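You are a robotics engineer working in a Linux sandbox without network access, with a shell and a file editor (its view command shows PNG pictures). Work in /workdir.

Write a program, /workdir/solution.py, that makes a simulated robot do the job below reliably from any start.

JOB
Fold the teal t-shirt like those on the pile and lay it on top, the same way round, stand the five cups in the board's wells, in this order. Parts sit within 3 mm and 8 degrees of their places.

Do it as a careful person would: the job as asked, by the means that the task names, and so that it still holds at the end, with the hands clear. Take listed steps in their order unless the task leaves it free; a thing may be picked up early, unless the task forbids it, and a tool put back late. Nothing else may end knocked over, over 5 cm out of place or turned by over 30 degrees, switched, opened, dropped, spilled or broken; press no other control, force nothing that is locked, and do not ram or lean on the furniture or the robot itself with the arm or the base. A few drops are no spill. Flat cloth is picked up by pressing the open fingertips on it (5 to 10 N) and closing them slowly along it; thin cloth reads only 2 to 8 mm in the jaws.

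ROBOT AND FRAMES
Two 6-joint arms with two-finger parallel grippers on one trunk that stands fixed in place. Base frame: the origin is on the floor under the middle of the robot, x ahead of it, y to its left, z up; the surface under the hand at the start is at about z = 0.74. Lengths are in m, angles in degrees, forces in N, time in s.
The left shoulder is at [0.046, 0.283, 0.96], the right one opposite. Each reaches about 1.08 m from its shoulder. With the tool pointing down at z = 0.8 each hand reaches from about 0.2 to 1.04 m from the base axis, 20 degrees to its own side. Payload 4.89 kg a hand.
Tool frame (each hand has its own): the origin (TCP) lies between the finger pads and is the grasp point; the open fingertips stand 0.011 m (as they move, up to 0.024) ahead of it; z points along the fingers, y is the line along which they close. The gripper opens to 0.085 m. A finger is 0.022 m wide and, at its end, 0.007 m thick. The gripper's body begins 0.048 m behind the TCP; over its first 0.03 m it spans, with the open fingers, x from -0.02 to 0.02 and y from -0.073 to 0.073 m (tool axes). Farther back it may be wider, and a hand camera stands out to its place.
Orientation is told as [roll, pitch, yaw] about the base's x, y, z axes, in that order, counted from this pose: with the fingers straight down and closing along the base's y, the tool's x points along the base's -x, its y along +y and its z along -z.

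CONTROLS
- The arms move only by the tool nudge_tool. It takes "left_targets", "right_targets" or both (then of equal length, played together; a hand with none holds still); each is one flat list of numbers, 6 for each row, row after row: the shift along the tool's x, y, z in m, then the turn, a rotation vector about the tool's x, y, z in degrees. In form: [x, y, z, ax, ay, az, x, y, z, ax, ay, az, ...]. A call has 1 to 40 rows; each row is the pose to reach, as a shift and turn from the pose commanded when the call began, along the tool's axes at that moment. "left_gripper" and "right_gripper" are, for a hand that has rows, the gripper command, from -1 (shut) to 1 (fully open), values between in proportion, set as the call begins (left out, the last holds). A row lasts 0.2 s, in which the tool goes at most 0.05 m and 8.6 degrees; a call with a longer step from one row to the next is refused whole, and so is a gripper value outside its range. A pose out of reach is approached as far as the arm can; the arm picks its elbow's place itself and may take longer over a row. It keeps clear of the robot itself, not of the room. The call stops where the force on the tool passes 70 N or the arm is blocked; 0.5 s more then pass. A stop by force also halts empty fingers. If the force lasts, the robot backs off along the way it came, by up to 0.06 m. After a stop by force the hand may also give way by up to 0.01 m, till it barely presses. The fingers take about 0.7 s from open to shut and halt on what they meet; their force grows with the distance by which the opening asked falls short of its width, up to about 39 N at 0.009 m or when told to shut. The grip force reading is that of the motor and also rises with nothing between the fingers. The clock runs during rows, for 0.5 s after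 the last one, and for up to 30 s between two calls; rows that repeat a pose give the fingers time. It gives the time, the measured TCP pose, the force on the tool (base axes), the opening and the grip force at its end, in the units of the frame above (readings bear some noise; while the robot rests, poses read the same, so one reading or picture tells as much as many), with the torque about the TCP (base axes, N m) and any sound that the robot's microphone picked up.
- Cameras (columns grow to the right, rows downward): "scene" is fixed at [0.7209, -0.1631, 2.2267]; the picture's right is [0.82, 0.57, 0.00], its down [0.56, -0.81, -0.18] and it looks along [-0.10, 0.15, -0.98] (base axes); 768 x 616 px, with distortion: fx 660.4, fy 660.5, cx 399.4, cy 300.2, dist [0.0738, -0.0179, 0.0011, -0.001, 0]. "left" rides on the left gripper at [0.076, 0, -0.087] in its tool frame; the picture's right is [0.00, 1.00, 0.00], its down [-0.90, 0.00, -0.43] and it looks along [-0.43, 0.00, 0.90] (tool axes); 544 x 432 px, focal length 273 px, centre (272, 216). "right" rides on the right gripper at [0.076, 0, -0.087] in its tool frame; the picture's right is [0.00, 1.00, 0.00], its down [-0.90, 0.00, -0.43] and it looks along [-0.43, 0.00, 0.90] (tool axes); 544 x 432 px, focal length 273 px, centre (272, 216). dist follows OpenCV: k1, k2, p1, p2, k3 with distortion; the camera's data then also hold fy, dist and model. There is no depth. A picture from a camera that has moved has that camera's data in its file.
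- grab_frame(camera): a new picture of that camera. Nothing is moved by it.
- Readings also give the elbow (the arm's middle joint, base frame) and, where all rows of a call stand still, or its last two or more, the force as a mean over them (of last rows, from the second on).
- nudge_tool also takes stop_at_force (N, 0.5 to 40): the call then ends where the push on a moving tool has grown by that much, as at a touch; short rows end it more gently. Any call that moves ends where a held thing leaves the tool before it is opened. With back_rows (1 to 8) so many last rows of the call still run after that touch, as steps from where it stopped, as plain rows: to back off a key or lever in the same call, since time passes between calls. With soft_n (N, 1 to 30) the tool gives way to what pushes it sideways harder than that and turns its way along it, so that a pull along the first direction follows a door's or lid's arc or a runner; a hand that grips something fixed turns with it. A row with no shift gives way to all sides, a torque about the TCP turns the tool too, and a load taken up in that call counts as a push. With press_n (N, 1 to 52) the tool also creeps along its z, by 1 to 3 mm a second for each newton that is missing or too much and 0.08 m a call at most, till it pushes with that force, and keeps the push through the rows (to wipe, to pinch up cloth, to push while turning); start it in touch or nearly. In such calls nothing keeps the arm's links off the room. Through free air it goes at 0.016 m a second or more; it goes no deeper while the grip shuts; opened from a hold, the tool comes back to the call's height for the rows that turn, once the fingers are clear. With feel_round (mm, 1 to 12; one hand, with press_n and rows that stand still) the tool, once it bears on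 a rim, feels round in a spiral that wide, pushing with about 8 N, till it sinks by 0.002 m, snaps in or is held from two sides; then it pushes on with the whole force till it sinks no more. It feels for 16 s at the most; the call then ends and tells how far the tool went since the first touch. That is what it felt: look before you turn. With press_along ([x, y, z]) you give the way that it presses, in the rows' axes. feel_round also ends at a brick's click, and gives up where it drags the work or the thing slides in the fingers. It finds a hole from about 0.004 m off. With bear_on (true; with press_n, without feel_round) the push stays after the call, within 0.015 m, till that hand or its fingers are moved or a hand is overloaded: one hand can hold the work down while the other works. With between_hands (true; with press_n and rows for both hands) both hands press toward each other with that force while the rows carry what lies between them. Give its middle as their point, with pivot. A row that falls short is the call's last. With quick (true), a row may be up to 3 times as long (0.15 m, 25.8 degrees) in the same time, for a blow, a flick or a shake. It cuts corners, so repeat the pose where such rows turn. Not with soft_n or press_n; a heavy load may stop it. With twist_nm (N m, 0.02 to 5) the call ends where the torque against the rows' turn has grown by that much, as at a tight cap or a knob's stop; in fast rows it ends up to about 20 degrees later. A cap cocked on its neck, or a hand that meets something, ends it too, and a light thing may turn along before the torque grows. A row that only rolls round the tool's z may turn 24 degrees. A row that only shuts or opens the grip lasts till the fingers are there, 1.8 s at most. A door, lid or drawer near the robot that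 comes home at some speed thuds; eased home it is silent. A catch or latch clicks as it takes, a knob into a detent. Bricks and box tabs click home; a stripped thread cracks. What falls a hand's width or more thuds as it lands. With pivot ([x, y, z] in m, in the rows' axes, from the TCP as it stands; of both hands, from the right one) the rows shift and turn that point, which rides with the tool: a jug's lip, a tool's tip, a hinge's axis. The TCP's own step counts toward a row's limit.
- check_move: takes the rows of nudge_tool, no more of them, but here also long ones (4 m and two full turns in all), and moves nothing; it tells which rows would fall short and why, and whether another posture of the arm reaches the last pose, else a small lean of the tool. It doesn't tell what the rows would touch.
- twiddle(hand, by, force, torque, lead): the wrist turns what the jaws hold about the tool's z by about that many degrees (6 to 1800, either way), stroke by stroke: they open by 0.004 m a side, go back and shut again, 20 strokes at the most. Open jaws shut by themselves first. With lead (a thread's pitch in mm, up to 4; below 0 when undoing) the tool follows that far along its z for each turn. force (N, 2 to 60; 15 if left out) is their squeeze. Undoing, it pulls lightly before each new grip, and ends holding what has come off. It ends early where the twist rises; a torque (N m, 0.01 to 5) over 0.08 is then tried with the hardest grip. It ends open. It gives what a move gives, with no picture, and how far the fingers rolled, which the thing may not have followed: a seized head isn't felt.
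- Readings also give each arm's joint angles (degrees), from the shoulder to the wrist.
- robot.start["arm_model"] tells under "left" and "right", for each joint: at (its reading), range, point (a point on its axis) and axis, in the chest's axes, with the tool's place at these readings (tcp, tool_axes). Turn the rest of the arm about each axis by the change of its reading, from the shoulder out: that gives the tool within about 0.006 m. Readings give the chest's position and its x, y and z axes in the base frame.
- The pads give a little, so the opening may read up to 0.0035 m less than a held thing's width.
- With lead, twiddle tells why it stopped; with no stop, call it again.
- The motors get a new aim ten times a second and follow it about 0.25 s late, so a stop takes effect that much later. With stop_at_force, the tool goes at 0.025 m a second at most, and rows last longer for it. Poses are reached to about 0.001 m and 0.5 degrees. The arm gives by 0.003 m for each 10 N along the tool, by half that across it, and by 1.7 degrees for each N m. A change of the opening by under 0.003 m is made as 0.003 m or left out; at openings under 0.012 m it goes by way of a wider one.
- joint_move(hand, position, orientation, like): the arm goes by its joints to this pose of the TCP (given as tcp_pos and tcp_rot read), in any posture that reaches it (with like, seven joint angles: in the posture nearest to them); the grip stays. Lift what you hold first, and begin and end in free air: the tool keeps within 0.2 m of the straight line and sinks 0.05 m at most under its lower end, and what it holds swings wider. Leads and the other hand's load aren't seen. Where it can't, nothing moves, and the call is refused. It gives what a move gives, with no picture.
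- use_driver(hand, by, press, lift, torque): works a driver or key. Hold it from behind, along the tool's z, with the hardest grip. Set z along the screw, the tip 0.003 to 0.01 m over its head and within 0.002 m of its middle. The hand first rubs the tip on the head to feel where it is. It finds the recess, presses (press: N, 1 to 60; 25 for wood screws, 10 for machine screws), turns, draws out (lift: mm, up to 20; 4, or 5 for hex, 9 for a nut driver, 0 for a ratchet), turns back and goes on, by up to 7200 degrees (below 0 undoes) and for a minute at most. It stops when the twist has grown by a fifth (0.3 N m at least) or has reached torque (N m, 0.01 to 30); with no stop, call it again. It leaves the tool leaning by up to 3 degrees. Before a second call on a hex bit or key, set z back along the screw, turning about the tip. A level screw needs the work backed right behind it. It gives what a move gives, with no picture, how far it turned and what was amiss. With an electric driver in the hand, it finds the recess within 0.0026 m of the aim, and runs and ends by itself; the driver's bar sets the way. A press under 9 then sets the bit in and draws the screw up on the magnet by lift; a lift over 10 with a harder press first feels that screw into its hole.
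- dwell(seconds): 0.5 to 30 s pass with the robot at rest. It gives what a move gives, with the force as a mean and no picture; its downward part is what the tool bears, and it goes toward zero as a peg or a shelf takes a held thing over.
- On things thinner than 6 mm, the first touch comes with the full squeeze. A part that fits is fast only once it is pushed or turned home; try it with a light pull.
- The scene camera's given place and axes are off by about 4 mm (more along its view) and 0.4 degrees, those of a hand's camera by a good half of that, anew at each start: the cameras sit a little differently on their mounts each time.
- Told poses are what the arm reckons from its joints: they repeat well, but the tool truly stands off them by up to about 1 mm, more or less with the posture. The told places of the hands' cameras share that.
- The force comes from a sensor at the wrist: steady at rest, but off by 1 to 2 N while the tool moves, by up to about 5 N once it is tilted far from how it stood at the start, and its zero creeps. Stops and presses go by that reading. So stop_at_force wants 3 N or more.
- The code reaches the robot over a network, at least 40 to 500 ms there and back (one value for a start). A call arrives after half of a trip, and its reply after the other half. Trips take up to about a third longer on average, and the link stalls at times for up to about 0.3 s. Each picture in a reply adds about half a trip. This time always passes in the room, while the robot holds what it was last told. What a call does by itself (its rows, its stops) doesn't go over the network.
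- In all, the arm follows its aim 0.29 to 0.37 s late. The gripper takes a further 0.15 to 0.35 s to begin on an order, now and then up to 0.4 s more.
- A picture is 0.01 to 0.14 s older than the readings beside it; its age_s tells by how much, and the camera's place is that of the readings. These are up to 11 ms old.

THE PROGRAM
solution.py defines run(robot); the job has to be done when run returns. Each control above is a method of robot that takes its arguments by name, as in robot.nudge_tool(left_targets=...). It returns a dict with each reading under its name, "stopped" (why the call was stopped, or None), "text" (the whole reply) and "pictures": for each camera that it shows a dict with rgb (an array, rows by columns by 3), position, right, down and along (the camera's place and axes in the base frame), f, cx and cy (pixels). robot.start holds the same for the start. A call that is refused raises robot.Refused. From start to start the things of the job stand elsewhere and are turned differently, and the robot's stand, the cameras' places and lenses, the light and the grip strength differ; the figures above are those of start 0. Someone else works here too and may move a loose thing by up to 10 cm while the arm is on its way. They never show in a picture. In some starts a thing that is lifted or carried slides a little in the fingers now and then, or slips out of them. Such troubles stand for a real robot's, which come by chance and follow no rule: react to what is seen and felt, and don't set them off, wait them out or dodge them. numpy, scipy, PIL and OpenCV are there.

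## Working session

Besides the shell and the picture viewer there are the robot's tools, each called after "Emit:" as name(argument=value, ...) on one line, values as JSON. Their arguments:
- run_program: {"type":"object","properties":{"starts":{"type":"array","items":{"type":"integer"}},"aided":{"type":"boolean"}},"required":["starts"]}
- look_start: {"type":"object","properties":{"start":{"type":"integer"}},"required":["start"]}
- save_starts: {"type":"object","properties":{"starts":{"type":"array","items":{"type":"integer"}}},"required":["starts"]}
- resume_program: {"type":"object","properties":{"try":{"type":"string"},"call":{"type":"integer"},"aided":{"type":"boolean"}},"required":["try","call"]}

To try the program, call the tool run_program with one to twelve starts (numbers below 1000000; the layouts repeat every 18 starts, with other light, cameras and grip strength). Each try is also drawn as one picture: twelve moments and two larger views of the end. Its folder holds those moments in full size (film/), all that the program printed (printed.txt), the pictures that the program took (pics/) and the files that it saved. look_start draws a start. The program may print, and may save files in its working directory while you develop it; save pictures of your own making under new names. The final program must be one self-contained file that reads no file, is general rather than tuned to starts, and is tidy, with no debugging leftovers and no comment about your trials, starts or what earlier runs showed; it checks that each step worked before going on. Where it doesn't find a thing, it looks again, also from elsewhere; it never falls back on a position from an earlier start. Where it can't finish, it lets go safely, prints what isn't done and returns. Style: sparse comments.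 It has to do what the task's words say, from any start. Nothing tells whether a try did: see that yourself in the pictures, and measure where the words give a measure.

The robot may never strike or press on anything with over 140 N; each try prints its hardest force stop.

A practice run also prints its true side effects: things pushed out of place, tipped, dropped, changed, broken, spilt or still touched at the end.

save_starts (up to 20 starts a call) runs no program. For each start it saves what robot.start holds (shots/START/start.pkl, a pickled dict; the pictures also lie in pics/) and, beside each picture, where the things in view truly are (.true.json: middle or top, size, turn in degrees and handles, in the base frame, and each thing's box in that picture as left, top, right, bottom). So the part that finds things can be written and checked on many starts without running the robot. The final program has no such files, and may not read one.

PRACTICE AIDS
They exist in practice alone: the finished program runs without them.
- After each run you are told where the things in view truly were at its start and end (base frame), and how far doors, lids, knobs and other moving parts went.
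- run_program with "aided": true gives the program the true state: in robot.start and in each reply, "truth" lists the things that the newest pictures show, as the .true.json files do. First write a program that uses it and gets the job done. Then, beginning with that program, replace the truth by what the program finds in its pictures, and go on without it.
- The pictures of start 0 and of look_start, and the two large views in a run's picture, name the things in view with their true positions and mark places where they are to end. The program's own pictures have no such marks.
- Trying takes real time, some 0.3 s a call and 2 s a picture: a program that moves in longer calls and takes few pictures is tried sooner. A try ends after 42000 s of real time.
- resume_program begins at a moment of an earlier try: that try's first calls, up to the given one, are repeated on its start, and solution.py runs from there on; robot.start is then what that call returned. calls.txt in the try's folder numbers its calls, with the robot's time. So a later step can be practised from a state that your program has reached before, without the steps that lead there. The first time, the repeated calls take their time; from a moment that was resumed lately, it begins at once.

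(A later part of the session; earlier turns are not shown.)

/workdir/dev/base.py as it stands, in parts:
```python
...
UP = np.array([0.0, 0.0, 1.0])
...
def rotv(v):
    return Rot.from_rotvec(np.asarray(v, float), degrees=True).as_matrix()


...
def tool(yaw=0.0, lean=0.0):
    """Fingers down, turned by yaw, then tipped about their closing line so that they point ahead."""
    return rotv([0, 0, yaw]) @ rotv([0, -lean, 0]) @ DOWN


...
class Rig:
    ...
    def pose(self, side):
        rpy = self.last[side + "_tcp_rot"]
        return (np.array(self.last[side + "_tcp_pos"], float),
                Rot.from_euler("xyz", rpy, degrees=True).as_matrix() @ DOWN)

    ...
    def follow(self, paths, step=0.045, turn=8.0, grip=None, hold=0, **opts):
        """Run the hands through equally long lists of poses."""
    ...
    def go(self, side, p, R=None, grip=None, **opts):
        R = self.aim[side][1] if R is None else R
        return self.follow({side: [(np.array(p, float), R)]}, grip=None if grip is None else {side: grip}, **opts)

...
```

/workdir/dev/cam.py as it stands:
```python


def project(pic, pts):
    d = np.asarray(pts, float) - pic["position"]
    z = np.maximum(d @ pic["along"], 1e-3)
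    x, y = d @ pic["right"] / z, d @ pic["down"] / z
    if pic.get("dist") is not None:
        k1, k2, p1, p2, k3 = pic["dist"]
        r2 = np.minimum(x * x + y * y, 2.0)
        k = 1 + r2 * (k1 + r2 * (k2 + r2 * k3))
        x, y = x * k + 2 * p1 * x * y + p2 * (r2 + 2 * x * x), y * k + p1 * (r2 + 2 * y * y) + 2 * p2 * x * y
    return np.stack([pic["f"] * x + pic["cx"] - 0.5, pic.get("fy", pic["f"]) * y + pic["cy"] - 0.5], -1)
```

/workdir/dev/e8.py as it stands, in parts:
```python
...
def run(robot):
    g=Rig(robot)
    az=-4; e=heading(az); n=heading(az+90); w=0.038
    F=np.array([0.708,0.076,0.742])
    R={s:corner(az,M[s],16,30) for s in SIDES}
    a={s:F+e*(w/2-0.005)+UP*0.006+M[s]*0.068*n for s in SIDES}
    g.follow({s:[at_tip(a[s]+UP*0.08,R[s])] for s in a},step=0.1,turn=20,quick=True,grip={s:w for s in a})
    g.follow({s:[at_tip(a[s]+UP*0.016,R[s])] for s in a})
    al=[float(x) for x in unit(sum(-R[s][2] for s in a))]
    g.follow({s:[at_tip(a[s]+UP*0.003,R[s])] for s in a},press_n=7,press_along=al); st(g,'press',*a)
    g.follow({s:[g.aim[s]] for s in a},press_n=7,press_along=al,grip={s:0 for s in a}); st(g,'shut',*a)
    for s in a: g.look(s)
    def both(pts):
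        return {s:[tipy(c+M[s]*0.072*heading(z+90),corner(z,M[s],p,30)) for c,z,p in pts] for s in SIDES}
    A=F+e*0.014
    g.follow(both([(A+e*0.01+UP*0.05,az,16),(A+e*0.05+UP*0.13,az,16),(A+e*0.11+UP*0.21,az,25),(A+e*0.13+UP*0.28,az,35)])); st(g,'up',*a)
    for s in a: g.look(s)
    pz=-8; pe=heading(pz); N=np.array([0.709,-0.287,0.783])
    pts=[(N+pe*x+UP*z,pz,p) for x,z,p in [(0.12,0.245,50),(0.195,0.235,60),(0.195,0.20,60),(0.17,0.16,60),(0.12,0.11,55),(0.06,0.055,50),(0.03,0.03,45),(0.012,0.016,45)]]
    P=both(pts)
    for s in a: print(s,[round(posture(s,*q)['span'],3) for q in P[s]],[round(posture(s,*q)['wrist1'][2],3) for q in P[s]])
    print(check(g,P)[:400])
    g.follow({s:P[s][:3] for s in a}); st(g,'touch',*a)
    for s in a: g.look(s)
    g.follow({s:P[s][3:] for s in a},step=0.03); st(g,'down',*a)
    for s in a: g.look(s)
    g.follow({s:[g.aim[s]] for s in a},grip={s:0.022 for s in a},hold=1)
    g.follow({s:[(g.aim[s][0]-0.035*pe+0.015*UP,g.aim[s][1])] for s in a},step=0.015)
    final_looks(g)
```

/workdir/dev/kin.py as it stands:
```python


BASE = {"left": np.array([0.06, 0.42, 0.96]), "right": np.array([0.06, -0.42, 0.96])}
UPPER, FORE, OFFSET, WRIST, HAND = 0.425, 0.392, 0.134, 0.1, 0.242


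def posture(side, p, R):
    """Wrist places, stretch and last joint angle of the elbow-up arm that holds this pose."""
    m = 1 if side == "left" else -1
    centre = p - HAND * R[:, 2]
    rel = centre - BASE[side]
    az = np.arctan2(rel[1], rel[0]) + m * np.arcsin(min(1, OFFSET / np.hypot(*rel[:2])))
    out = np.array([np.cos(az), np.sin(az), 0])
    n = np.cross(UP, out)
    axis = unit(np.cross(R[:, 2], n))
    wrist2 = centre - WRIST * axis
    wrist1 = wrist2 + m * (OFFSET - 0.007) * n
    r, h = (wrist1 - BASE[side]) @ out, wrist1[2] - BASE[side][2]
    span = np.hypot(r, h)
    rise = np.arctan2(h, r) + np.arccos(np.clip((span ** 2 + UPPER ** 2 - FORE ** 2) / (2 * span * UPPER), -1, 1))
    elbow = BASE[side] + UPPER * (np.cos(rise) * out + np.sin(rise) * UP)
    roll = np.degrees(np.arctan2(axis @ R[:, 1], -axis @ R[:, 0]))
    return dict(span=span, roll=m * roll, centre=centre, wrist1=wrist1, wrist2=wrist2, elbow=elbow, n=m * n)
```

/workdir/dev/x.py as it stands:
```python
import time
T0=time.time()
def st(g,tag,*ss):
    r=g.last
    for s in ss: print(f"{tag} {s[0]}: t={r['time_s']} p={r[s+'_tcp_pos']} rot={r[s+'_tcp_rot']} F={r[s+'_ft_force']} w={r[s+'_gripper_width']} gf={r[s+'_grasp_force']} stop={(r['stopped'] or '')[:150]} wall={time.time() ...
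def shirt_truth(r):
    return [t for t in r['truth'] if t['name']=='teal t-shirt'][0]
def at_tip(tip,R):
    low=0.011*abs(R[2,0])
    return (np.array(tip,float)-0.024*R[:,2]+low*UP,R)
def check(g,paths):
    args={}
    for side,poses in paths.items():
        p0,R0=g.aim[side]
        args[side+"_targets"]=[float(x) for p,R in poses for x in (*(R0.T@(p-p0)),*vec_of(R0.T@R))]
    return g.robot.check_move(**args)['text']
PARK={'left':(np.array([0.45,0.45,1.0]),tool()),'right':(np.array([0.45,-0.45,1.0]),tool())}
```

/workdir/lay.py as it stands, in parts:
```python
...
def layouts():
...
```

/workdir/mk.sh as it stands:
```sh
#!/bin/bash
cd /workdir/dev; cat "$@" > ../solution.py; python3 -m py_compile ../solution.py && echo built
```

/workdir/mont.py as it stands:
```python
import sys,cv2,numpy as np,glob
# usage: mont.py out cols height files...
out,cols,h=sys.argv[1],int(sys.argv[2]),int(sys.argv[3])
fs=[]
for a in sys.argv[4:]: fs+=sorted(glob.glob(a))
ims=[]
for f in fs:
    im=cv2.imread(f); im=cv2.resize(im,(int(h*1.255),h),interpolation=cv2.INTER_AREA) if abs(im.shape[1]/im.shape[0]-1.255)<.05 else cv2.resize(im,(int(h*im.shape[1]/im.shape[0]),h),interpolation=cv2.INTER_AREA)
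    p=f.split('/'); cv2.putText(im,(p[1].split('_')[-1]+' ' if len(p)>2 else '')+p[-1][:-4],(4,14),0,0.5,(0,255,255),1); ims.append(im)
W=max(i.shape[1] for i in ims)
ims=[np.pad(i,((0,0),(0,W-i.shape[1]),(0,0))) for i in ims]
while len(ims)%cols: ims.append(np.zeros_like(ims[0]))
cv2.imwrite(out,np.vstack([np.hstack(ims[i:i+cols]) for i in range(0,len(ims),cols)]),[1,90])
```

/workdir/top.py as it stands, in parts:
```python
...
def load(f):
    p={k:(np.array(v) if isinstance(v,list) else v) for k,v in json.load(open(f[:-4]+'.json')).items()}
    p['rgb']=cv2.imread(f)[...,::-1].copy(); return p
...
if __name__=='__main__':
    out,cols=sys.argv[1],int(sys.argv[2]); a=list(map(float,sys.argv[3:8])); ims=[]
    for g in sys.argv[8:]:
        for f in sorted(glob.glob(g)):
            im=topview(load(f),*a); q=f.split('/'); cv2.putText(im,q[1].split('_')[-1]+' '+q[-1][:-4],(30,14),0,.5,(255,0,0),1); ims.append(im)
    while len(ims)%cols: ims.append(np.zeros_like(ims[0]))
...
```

View /workdir/v/a.jpg

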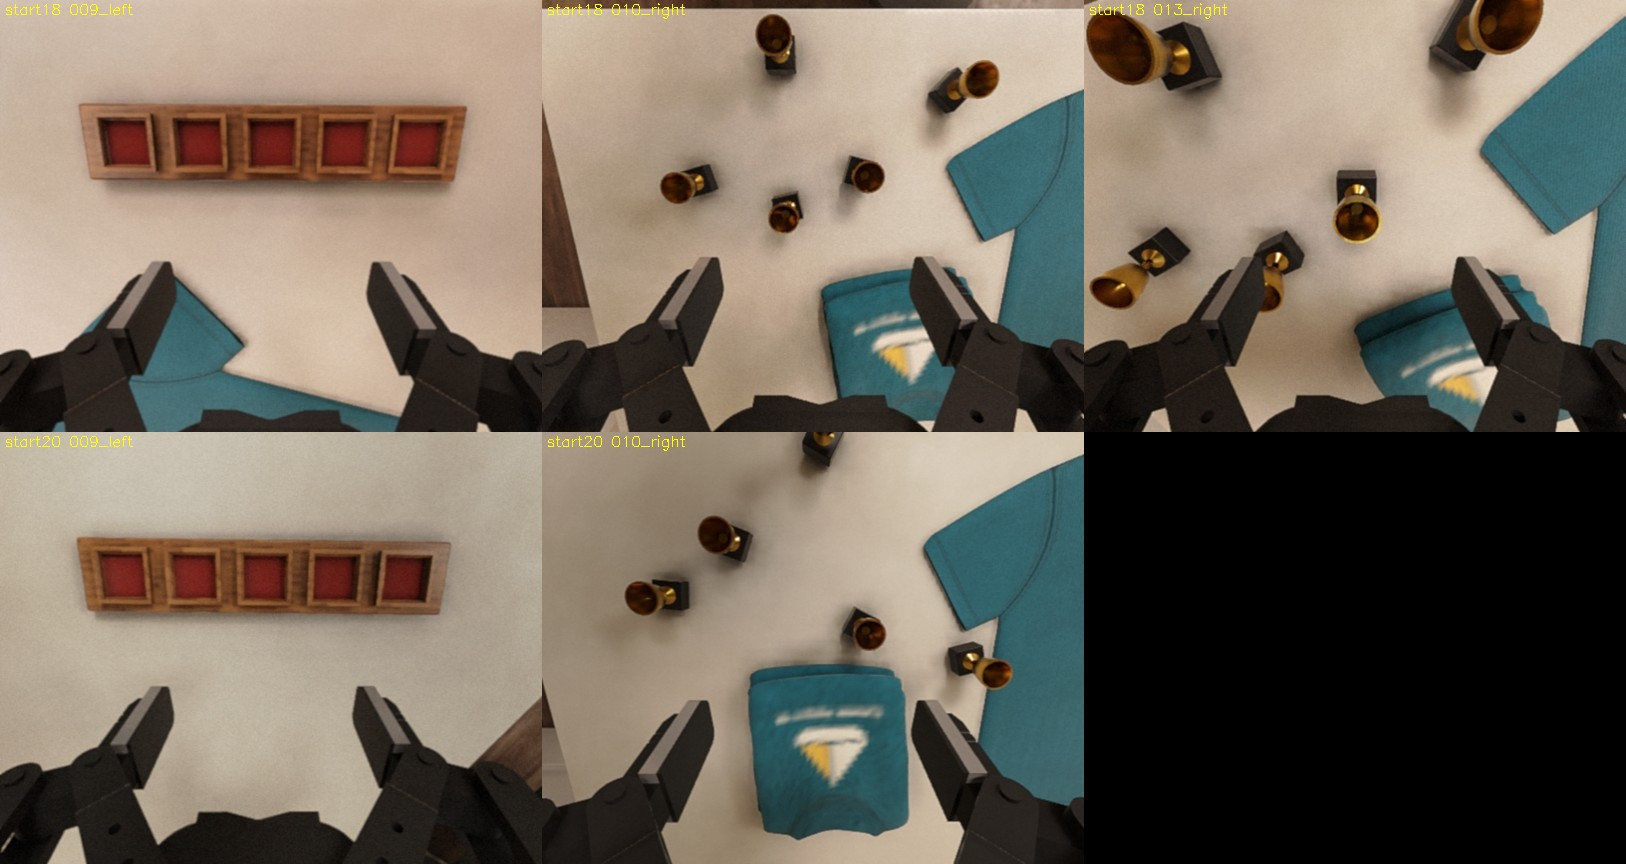

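View /workdir/v/b.jpg

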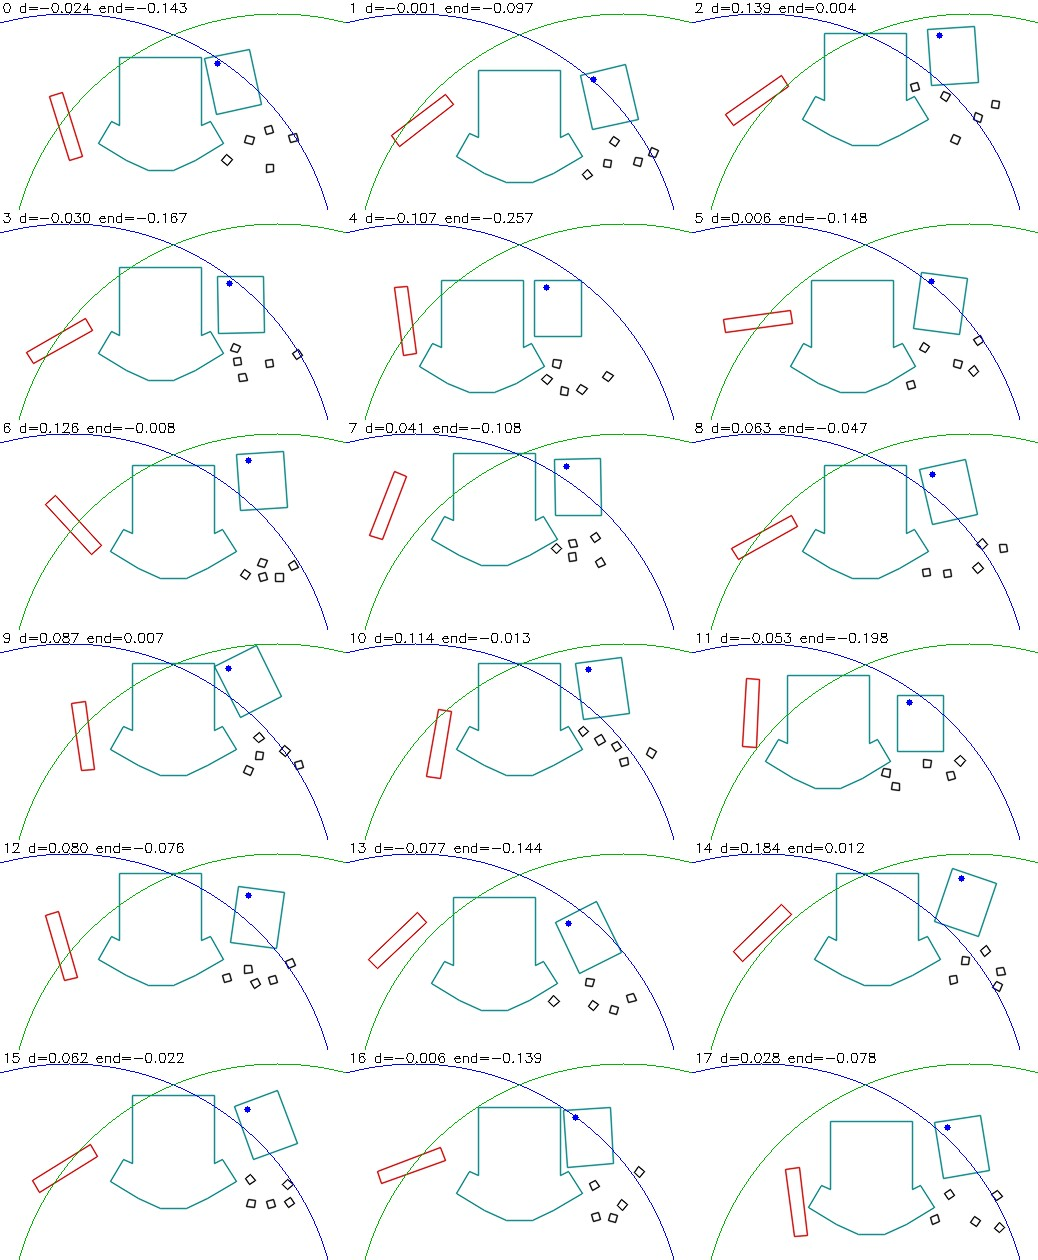

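```bash
cd /workdir
sed -e 's/0\.068\*n/0.045*n/; s/0\.072\*heading/0.049*heading/; s/(0.195,0.235,60),(0.195,0.20,60)/(0.19,0.235,60),(0.19,0.20,60)/' dev/e8.py > dev/e10.py; ./mk.sh base.py kin.py cam.py x.py x2.py e10.py
```

```text
built
```

Emit:
resume_program(try="006_start5", call=39, aided=true)

```text
start 5: the program ran to its end; ended at 86 s after 22 calls; force stops 0; side effects: none; picture: runs/015_start5/film.png
truly, at the start (base frame, m): teal t-shirt middle [0.684, 0.05, 0.742], its own corners (two of the hem, then the upper outer ends) [[0.916, 0.216, 0.742], [0.915, -0.117, 0.742], [0.569, -0.203, 0.743], [0.569, 0.302, 0.743]], the middle of its top edge [0.481, 0.05, 0.742], 100% lying open; prize board middle [0.749, 0.432, 0.75], turned -172.0 degrees; prize cup middle [0.672, -0.459, 0.771], turned -148.0 degrees; prize cup middle [0.494, -0.184, 0.771], turned -74.0 degrees; prize cup middle [0.643, -0.239, 0.771], turned 59.0 degrees; prize cup middle [0.578, -0.373, 0.771], turned -13.0 degrees; prize cup middle [0.55, -0.438, 0.771], turned 40.0 degrees
truly, at the end (base frame, m): teal t-shirt middle [0.804, -0.314, 0.793], its own corners (two of the hem, then the upper outer ends) [[0.91, -0.29, 0.791], [0.886, -0.373, 0.792], [0.853, -0.314, 0.786], [0.837, -0.345, 0.8]], the middle of its top edge [0.908, -0.326, 0.789], 29% lying open; prize board middle [0.749, 0.432, 0.75], turned -172.0 degrees; prize cup middle [0.672, -0.459, 0.771], turned -148.0 degrees; prize cup middle [0.491, -0.182, 0.771], turned -73.0 degrees; prize cup middle [0.643, -0.239, 0.771], turned 59.0 degrees; prize cup middle [0.578, -0.373, 0.771], turned -13.0 degrees; prize cup middle [0.55, -0.438, 0.771], turned 40.0 degrees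; folded teal t-shirt middle [0.822, -0.303, 0.771], turned -98.0 degrees; folded teal t-shirt middle [0.815, -0.308, 0.75], turned -100.0 degrees
press l: t=64.1 p=[0.7203, 0.1324, 0.7735] rot=[18.4, -28.4, -103.1] F=[-0.9, -0.7, -0.8] w=0.0376 gf=0.0 stop= wall=27
press r: t=64.1 p=[0.7138, 0.0189, 0.774] rot=[-18.0, -28.7, 94.9] F=[1.2, -1.2, 0.7] w=0.0384 gf=0.0 stop= wall=27
shut l: t=66.6 p=[0.7219, 0.1321, 0.7729] rot=[18.6, -28.5, -103.2] F=[-3.1, 0.0, 7.3] w=0.0064 gf=33.8 stop= wall=63
shut r: t=66.6 p=[0.7147, 0.0193, 0.7726] rot=[-18.4, -28.9, 95.1] F=[0.9, 0.2, 6.2] w=0.0061 gf=33.8 stop= wall=63
up l: t=69.6 p=[0.8445, 0.1266, 1.0356] rot=[38.3, -24.5, -112.3] F=[0.0, -3.2, -1.9] w=0.0061 gf=33.8 stop= wall=113
up r: t=69.6 p=[0.8357, 0.006, 1.0353] rot=[-38.6, -24.4, 104.0] F=[1.8, 2.0, -0.2] w=0.0056 gf=33.5 stop= wall=113
left [np.float64(0.751), np.float64(0.797), np.float64(0.794), np.float64(0.775), np.float64(0.735), np.float64(0.691), np.float64(0.672), np.float64(0.659)] [np.float64(1.094), np.float64(1.043), np.float64(1.008), np.float64(0.968), np.float64(0.939), np.float64(0.904), np.float64(0.898), np.float64(0.884)]
right [np.float64(0.504), np.float64(0.554), np.float64(0.549), np.float64(0.526), np.float64(0.478), np.float64(0.423), np.float64(0.4), np.float64(0.383)] [np.float64(1.104), np.float64(1.049), np.float64(1.014), np.float64(0.975), np.float64(0.947), np.float64(0.915), np.float64(0.912), np.float64(0.899)]
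every row is in reach
touch l: t=73.5 p=[0.8873, -0.2524, 0.9896] rot=[62.9, -14.9, -124.6] F=[0.4, -3.9, -2.1] w=0.0061 gf=34.1 stop= wall=179
touch r: t=73.5 p=[0.8701, -0.3725, 0.9907] rot=[-63.3, -14.3, 108.4] F=[1.7, 2.3, 0.7] w=0.0056 gf=33.3 stop= wall=179
down l: t=77.1 p=[0.7138, -0.2269, 0.8108] rot=[49.2, -20.9, -120.4] F=[0.5, -4.5, -0.9] w=0.0061 gf=33.9 stop= wall=247
down r: t=77.1 p=[0.6974, -0.3472, 0.8117] rot=[-49.2, -20.7, 104.1] F=[2.7, 2.0, 1.5] w=0.0056 gf=34.1 stop= wall=247
{'own_corners': [[0.91, -0.29, 0.791], [0.886, -0.373, 0.792], [0.853, -0.314, 0.786], [0.837, -0.345, 0.8]], 'neck': [0.908, -0.326, 0.789], 'top_z': 0.813}
```

```bash
cd /workdir; sed -i 's/out,cols=sys.argv\[1\],int(sys.argv\[2\]); a=list/import os; Z=float(os.environ.get("Z",.745)); out,cols=sys.argv[1],int(sys.argv[2]); a=list/; s/im=topview(load(f),\*a)/im=topview(load(f),*a,z=Z)/' top.py; Z=0.8 python3 top.py v/b.jpg 4 0.66 0.98 -0.46 -0.16 1400 runs/010_start5/pics/075_scene.png runs/010_start5/pics/077_right.png 'runs/015_start5/pics/07*_scene.png' 'runs/015_start5/pics/077_right.png'; python3 mont.py v/a.jpg 3 400 runs/015_start5/pics/061_left.png runs/015_start5/pics/069_left.png runs/015_start5/pics/077_right.png
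```

```text
(no output)
```

View /workdir/v/b.jpg

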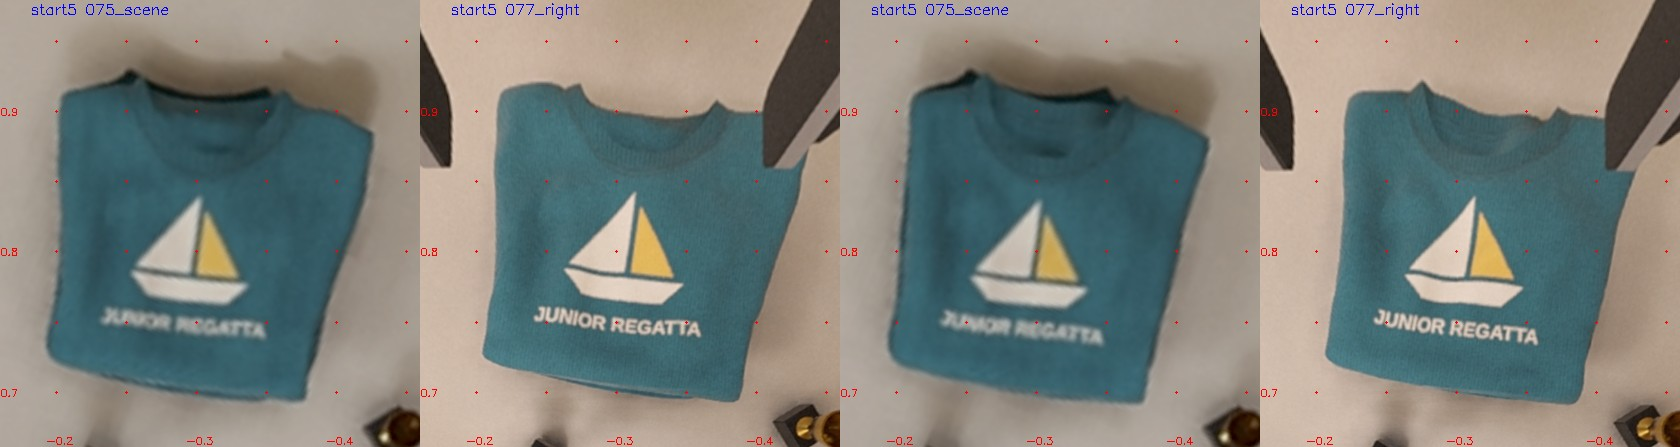

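View /workdir/v/a.jpg

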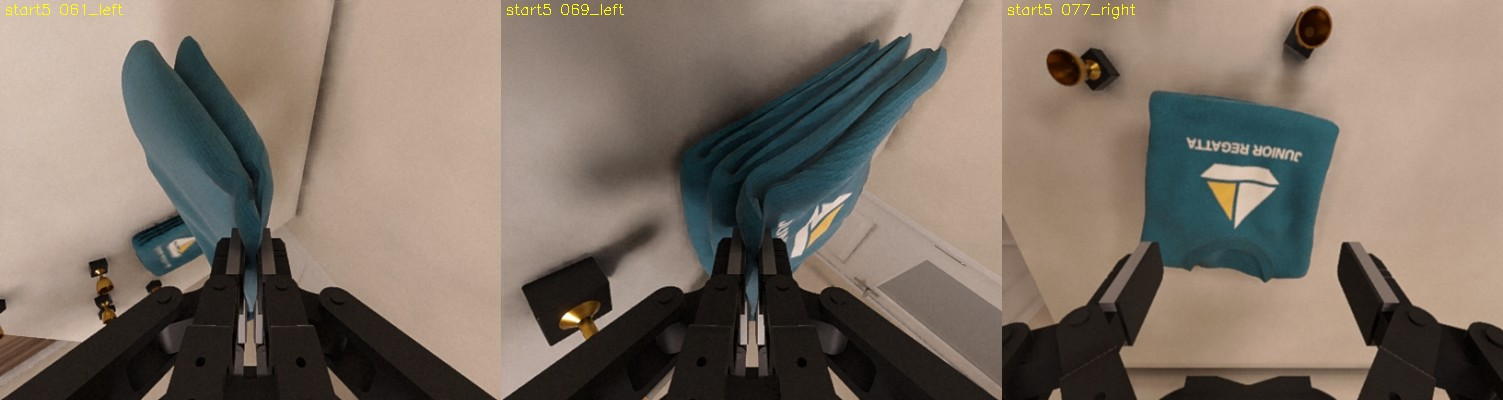

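```bash
cd /workdir
cat > t1.py <<'E'
import numpy as np
for f in ('base','kin','cam','x'): exec(open(f'/workdir/dev/{f}.py').read())
for lean in (0,15,25,35,45,55,65):
    row=[]
    for dy in (-30,-15,0,15,30):
        r=0.8
        while posture('right',*at_tip(np.array([.06+r,-.42,.742]),tool(dy,lean)))['span']<0.81: r+=0.002
        P=posture('right',*at_tip(np.array([.06+r,-.42,.742]),tool(dy,lean)))
        row.append(f"{r:.3f}")
    print(lean,row,'wrist z',P['centre'][2].round(3),P['wrist1'][2].round(3))
E
python3 t1.py
cat > t2.py <<'E'
import numpy as np,cv2,glob,json
from top import *
from lay import layouts
L=layouts(); ims=[]
for k in (0,2):
    l=L[k]; f=sorted(glob.glob(l['dir']+'/pics/*_left.png'))[-1]; p=load(f)
    a=np.radians(l['board_az']); e=np.array([np.cos(a),np.sin(a),0]); n=np.array([-e[1],e[0],0])
    for z in (.752,.76):
        U,V=np.meshgrid(np.arange(-.15,.15,1/6000),np.arange(-.035,.035,1/6000))
        P=l['board']*[1,1,0]+U[...,None]*e+V[...,None]*n+[0,0,z]
        uv=project(p,P).astype(np.float32); im=cv2.remap(p['rgb'][...,::-1].copy(),uv[...,0],uv[...,1],cv2.INTER_CUBIC)
        for u in np.arange(-.15,.15,.01): cv2.line(im,(int((u+.15)*6000),0),(int((u+.15)*6000),12),(255,0,0),1)
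        ims.append(im[:,:1800])
    print(p['position']-l['board'],(p['position']-l['board'])@e,(p['position']-l['board'])@n)
cv2.imwrite('v/a.jpg',np.vstack(ims[:2]))
E
python3 t2.py
python3 - <<'E'
import cv2,numpy as np
a=cv2.imread('/workdir/runs/013_start18/pics/013_right.png'); b=cv2.imread('/workdir/runs/015_start5/pics/061_left.png'); c=cv2.imread('/workdir/runs/010_start5/pics/061_left.png')
g=lambda im:(255*(im/255.)**0.6).astype(np.uint8)
cv2.imwrite('/workdir/v/b.jpg',np.hstack([cv2.resize(g(a[215:315,0:125]),None,fx=6,fy=6,interpolation=cv2.INTER_CUBIC),cv2.resize(g(a[155:255,225:325]),None,fx=6,fy=6,interpolation=cv2.INTER_CUBIC),cv2.resize(g(c[275:375,80:160]),None,fx=6,fy=6,interpolation=cv2.INTER_CUBIC)]))
E
```

```text
0 ['0.920', '0.920', '0.920', '0.920', '0.920'] wrist z 1.008 1.008
15 ['0.976', '0.984', '0.986', '0.984', '0.978'] wrist z 1.002 0.982
25 ['1.008', '1.020', '1.024', '1.022', '1.010'] wrist z 0.988 0.955
35 ['1.034', '1.048', '1.054', '1.050', '1.038'] wrist z 0.966 0.921
45 ['1.048', '1.068', '1.076', '1.072', '1.056'] wrist z 0.938 0.88
55 ['1.054', '1.076', '1.086', '1.080', '1.064'] wrist z 0.904 0.833
65 ['1.048', '1.074', '1.084', '1.078', '1.058'] wrist z 0.864 0.782
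[-2.000e-04 -9.000e-04  2.099e-01] -0.0004543954854430526 -0.0008021999394222023
[ 3.000e-04 -1.000e-04  2.095e-01] -0.00025398813533418507 -0.00018838796965157213
```

View /workdir/v/a.jpg

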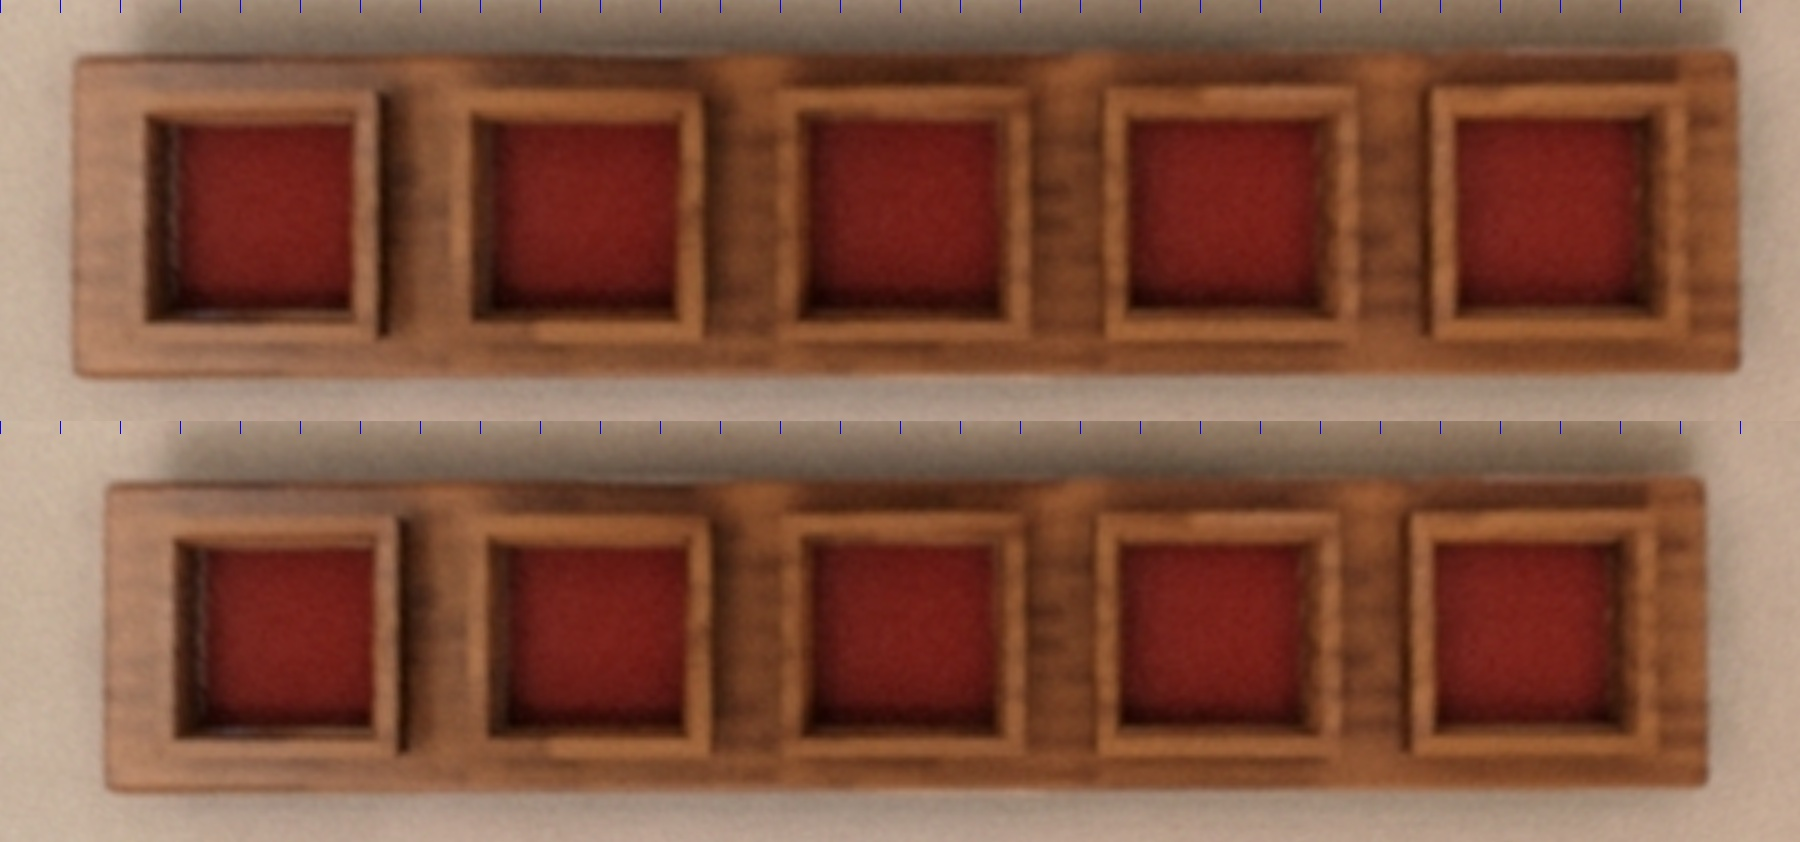

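View /workdir/v/b.jpg

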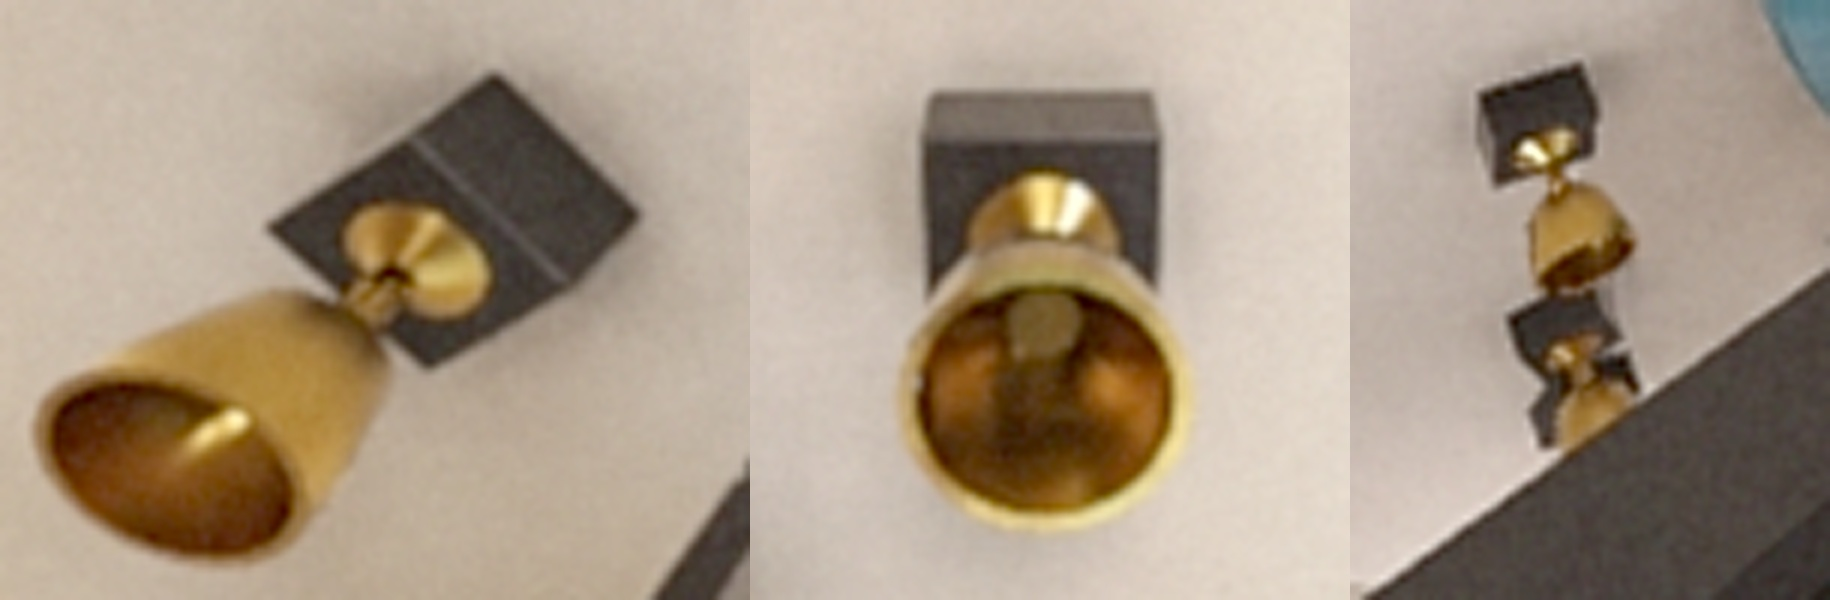

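```bash
cd /workdir
ls runs/005_start5/pics | tr '\n' ' '; cut -c1-200 runs/005_start5/printed.txt; cut -c1-200 runs/006_start5/printed.txt; python3 top.py v/b.jpg 3 0.42 0.96 -0.22 0.32 1100 'runs/005_start5/pics/*_scene.png'; python3 mont.py v/a.jpg 4 380 'runs/006_start5/pics/*_right.png'
```

```text
000_left.json 000_left.png 000_right.json 000_right.png 000_scene.json 000_scene.png 006_left.json 006_left.png 007_right.json 007_right.png 012_scene.json 012_scene.png 019_right.json 019_right.png 020_left.json 020_left.png 025_scene.json 025_scene.png press l: t=4.3 p=[0.8763, 0.1991, 0.7681] rot=[-0.1, -25.0, 0.1] F=[-0.3, -0.8, 4.2] w=0.0285 gf=0.2 stop= wall=10
press r: t=4.3 p=[0.5622, 0.2718, 0.7681] rot=[-0.2, -32.0, 29.9] F=[0.6, -0.6, 2.0] w=0.0285 gf=0.3 stop= wall=10
shut l: t=7.5 p=[0.8761, 0.1984, 0.7687] rot=[-0.3, -25.5, 0.1] F=[0.4, -1.5, 6.9] w=0.0032 gf=33.8 stop= wall=52
shut r: t=7.5 p=[0.5622, 0.2714, 0.7679] rot=[-0.3, -32.2, 29.9] F=[1.0, -1.1, 6.9] w=0.0024 gf=33.7 stop= wall=52
end l: t=10.3 p=[0.8751, 0.1162, 0.7745] rot=[16.8, -23.6, -6.9] F=[-0.2, 0.0, 0.2] w=0.0032 gf=34.1 stop= wall=92
end r: t=10.3 p=[0.5636, 0.0326, 0.7731] rot=[31.2, -16.4, -21.2] F=[2.1, -0.5, 1.0] w=0.0024 gf=33.4 stop= wall=92
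{'own_corners': [[0.91, 0.102, 0.759], [0.916, -0.102, 0.742], [0.57, -0.19, 0.742], [0.592, 0.027, 0.759]], 'neck': [0.483, 0.054, 0.742], 'top_z': 0.764}
press r: t=21.6 p=[0.8776, -0.0824, 0.7674] rot=[0.3, -24.9, 0.0] F=[-0.6, -0.3, 10.1] w=0.0288 gf=1.2 stop= wall=185
press l: t=21.6 p=[0.5626, -0.1588, 0.7675] rot=[0.3, -31.9, -29.9] F=[-0.8, 0.2, 12.6] w=0.0285 gf=1.4 stop= wall=185
shut r: t=24.0 p=[0.8774, -0.0827, 0.7685] rot=[0.1, -24.9, 0.2] F=[-0.4, 1.4, 7.2] w=0.0032 gf=26.2 stop= wall=240
shut l: t=24.0 p=[0.563, -0.1587, 0.7681] rot=[0.2, -31.7, -30.1] F=[-0.1, 1.6, 6.9] w=0.0029 gf=33.5 stop= wall=240
end r: t=26.9 p=[0.8761, -0.0222, 0.7762] rot=[-16.4, -24.0, 6.9] F=[-0.8, 1.2, 1.9] w=0.0032 gf=26.1 stop= wall=313
end l: t=26.9 p=[0.563, 0.0631, 0.7735] rot=[-30.7, -16.4, 21.2] F=[0.6, -1.0, 0.6] w=0.0024 gf=33.9 stop= wall=313
{'own_corners': [[0.912, 0.082, 0.758], [0.901, -0.019, 0.764], [0.588, 0.081, 0.765], [0.589, 0.047, 0.757]], 'neck': [0.484, 0.089, 0.742], 'top_z': 0.773}
press l: t=37.5 p=[0.5165, 0.1691, 0.7686] rot=[0.2, -19.7, -96.1] F=[-0.5, -0.2, 6.1] w=0.0408 gf=0.9 stop= wall=431
press r: t=37.5 p=[0.5024, 0.0181, 0.7677] rot=[-0.1, -19.7, 84.2] F=[0.6, -1.6, 6.6] w=0.0403 gf=0.4 stop= wall=431
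shut l: t=43.3 p=[0.517, 0.1693, 0.7703] rot=[0.5, -19.7, -96.3] F=[1.4, -1.2, 7.3] w=0.0035 gf=11.5 stop= wall=550
shut r: t=43.3 p=[0.5034, 0.0185, 0.7696] rot=[0.0, -19.8, 84.1] F=[2.6, -0.7, 7.1] w=0.0061 gf=11.9 stop= wall=550
mid l: t=46.1 p=[0.6922, 0.1499, 0.9083] rot=[-0.8, -19.8, -95.4] F=[-0.5, -1.0, -0.3] w=0.0035 gf=11.2 stop= wall=596
mid r: t=46.1 p=[0.6752, 0.0029, 0.9101] rot=[0.0, -19.8, 84.1] F=[0.6, -1.2, 0.0] w=0.0045 gf=34.1 stop= wall=596
end l: t=50.4 p=[0.8648, 0.1325, 0.7887] rot=[-0.7, -19.9, -95.4] F=[-0.7, -0.8, 0.6] w=0.0035 gf=11.5 stop= wall=664
end r: t=50.4 p=[0.8493, -0.0144, 0.7919] rot=[0.2, -19.8, 84.2] F=[0.7, -0.8, 1.1] w=0.0045 gf=34.1 stop= wall=664
{'own_corners': [[0.898, 0.09, 0.754], [0.884, -0.001, 0.754], [0.858, 0.066, 0.745], [0.827, 0.022, 0.749]], 'neck': [0.92, 0.051, 0.742], 'top_z': 0.775}
```

View /workdir/v/b.jpg

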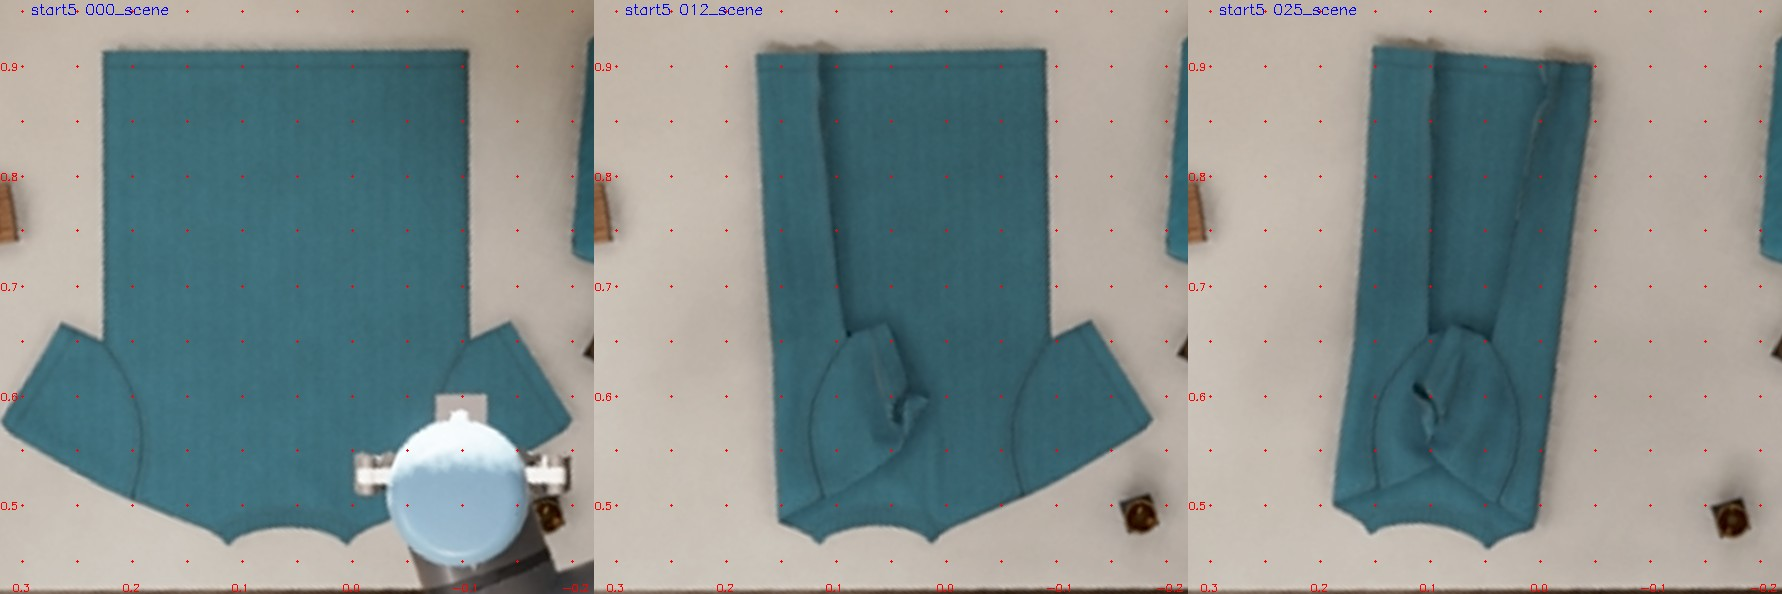

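View /workdir/v/a.jpg

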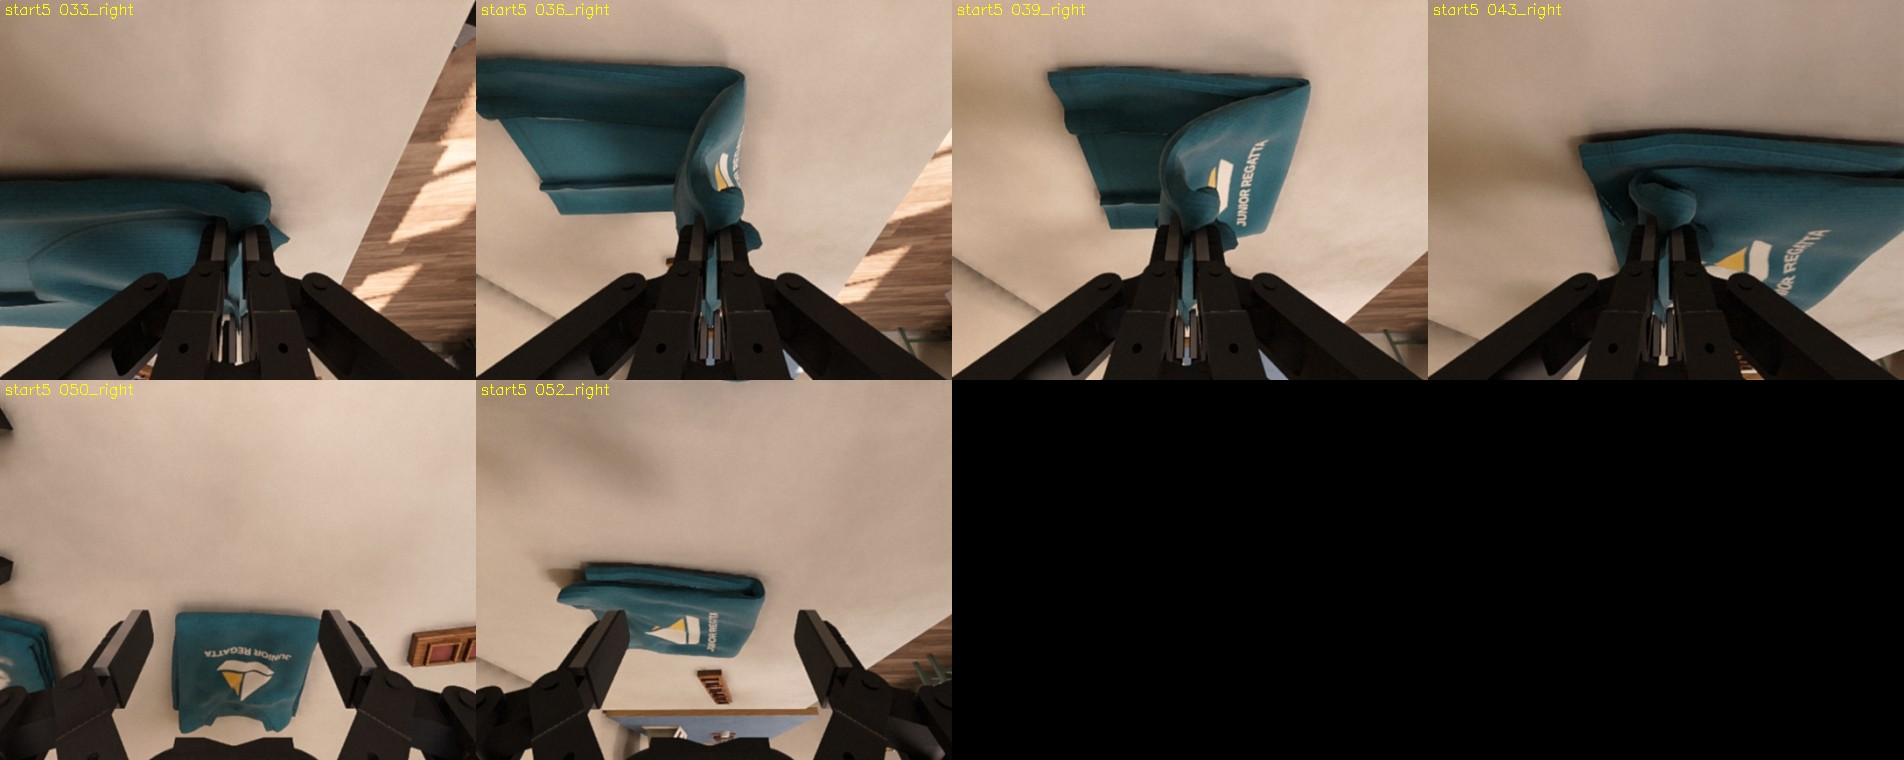

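```bash
cd /workdir; cat > dev/g1.py <<'E'
def run(robot):
    g=Rig(robot)
    tip=np.array([0.92,-0.47,0.74])
    def touch(tag,R,w=0.0):
        p=tip-0.024*R[:,2]
        g.follow({'right':[(p+UP*0.10,R)]},step=0.1,turn=20,quick=True,grip={'right':w})
        g.go('right',p+UP*0.055,hold=1)
        s=g.go('right',p-UP*0.012,stop_at_force=4)
        robot.dwell(seconds=0.5); r=robot.dwell(seconds=0.5)
        P,Rm=g.pose('right'); F=np.array(r['right_ft_force']); T=np.array(r['right_ft_torque'])
        print(tag,'tcp h',round(P[2]-0.74,4),'F',F,'T',T,(s or '')[:40])
        g.go('right',p+UP*0.10,step=0.1,quick=True)
    touch('down',tool(0,0))
    touch('down w36',tool(0,0),0.030)
    touch('down w85',tool(0,0),0.085)
    for l in (35,42,48,54): touch(f'camlow{l}',tool(0,l))
    for l in (40,50,58): touch(f'boxlow{l}',rotv([0,0,20])@tool(150,0).T.T if False else tool(155,-l))
    for l in (35,50,60): touch(f'pitch{l}',rotv([0,-l,0])@tool(90))
    touch('pitch45 lean30',rotv([0,-45,0])@tool(90,30))
E
./mk.sh base.py kin.py cam.py x.py g1.py
```

```text
built
```

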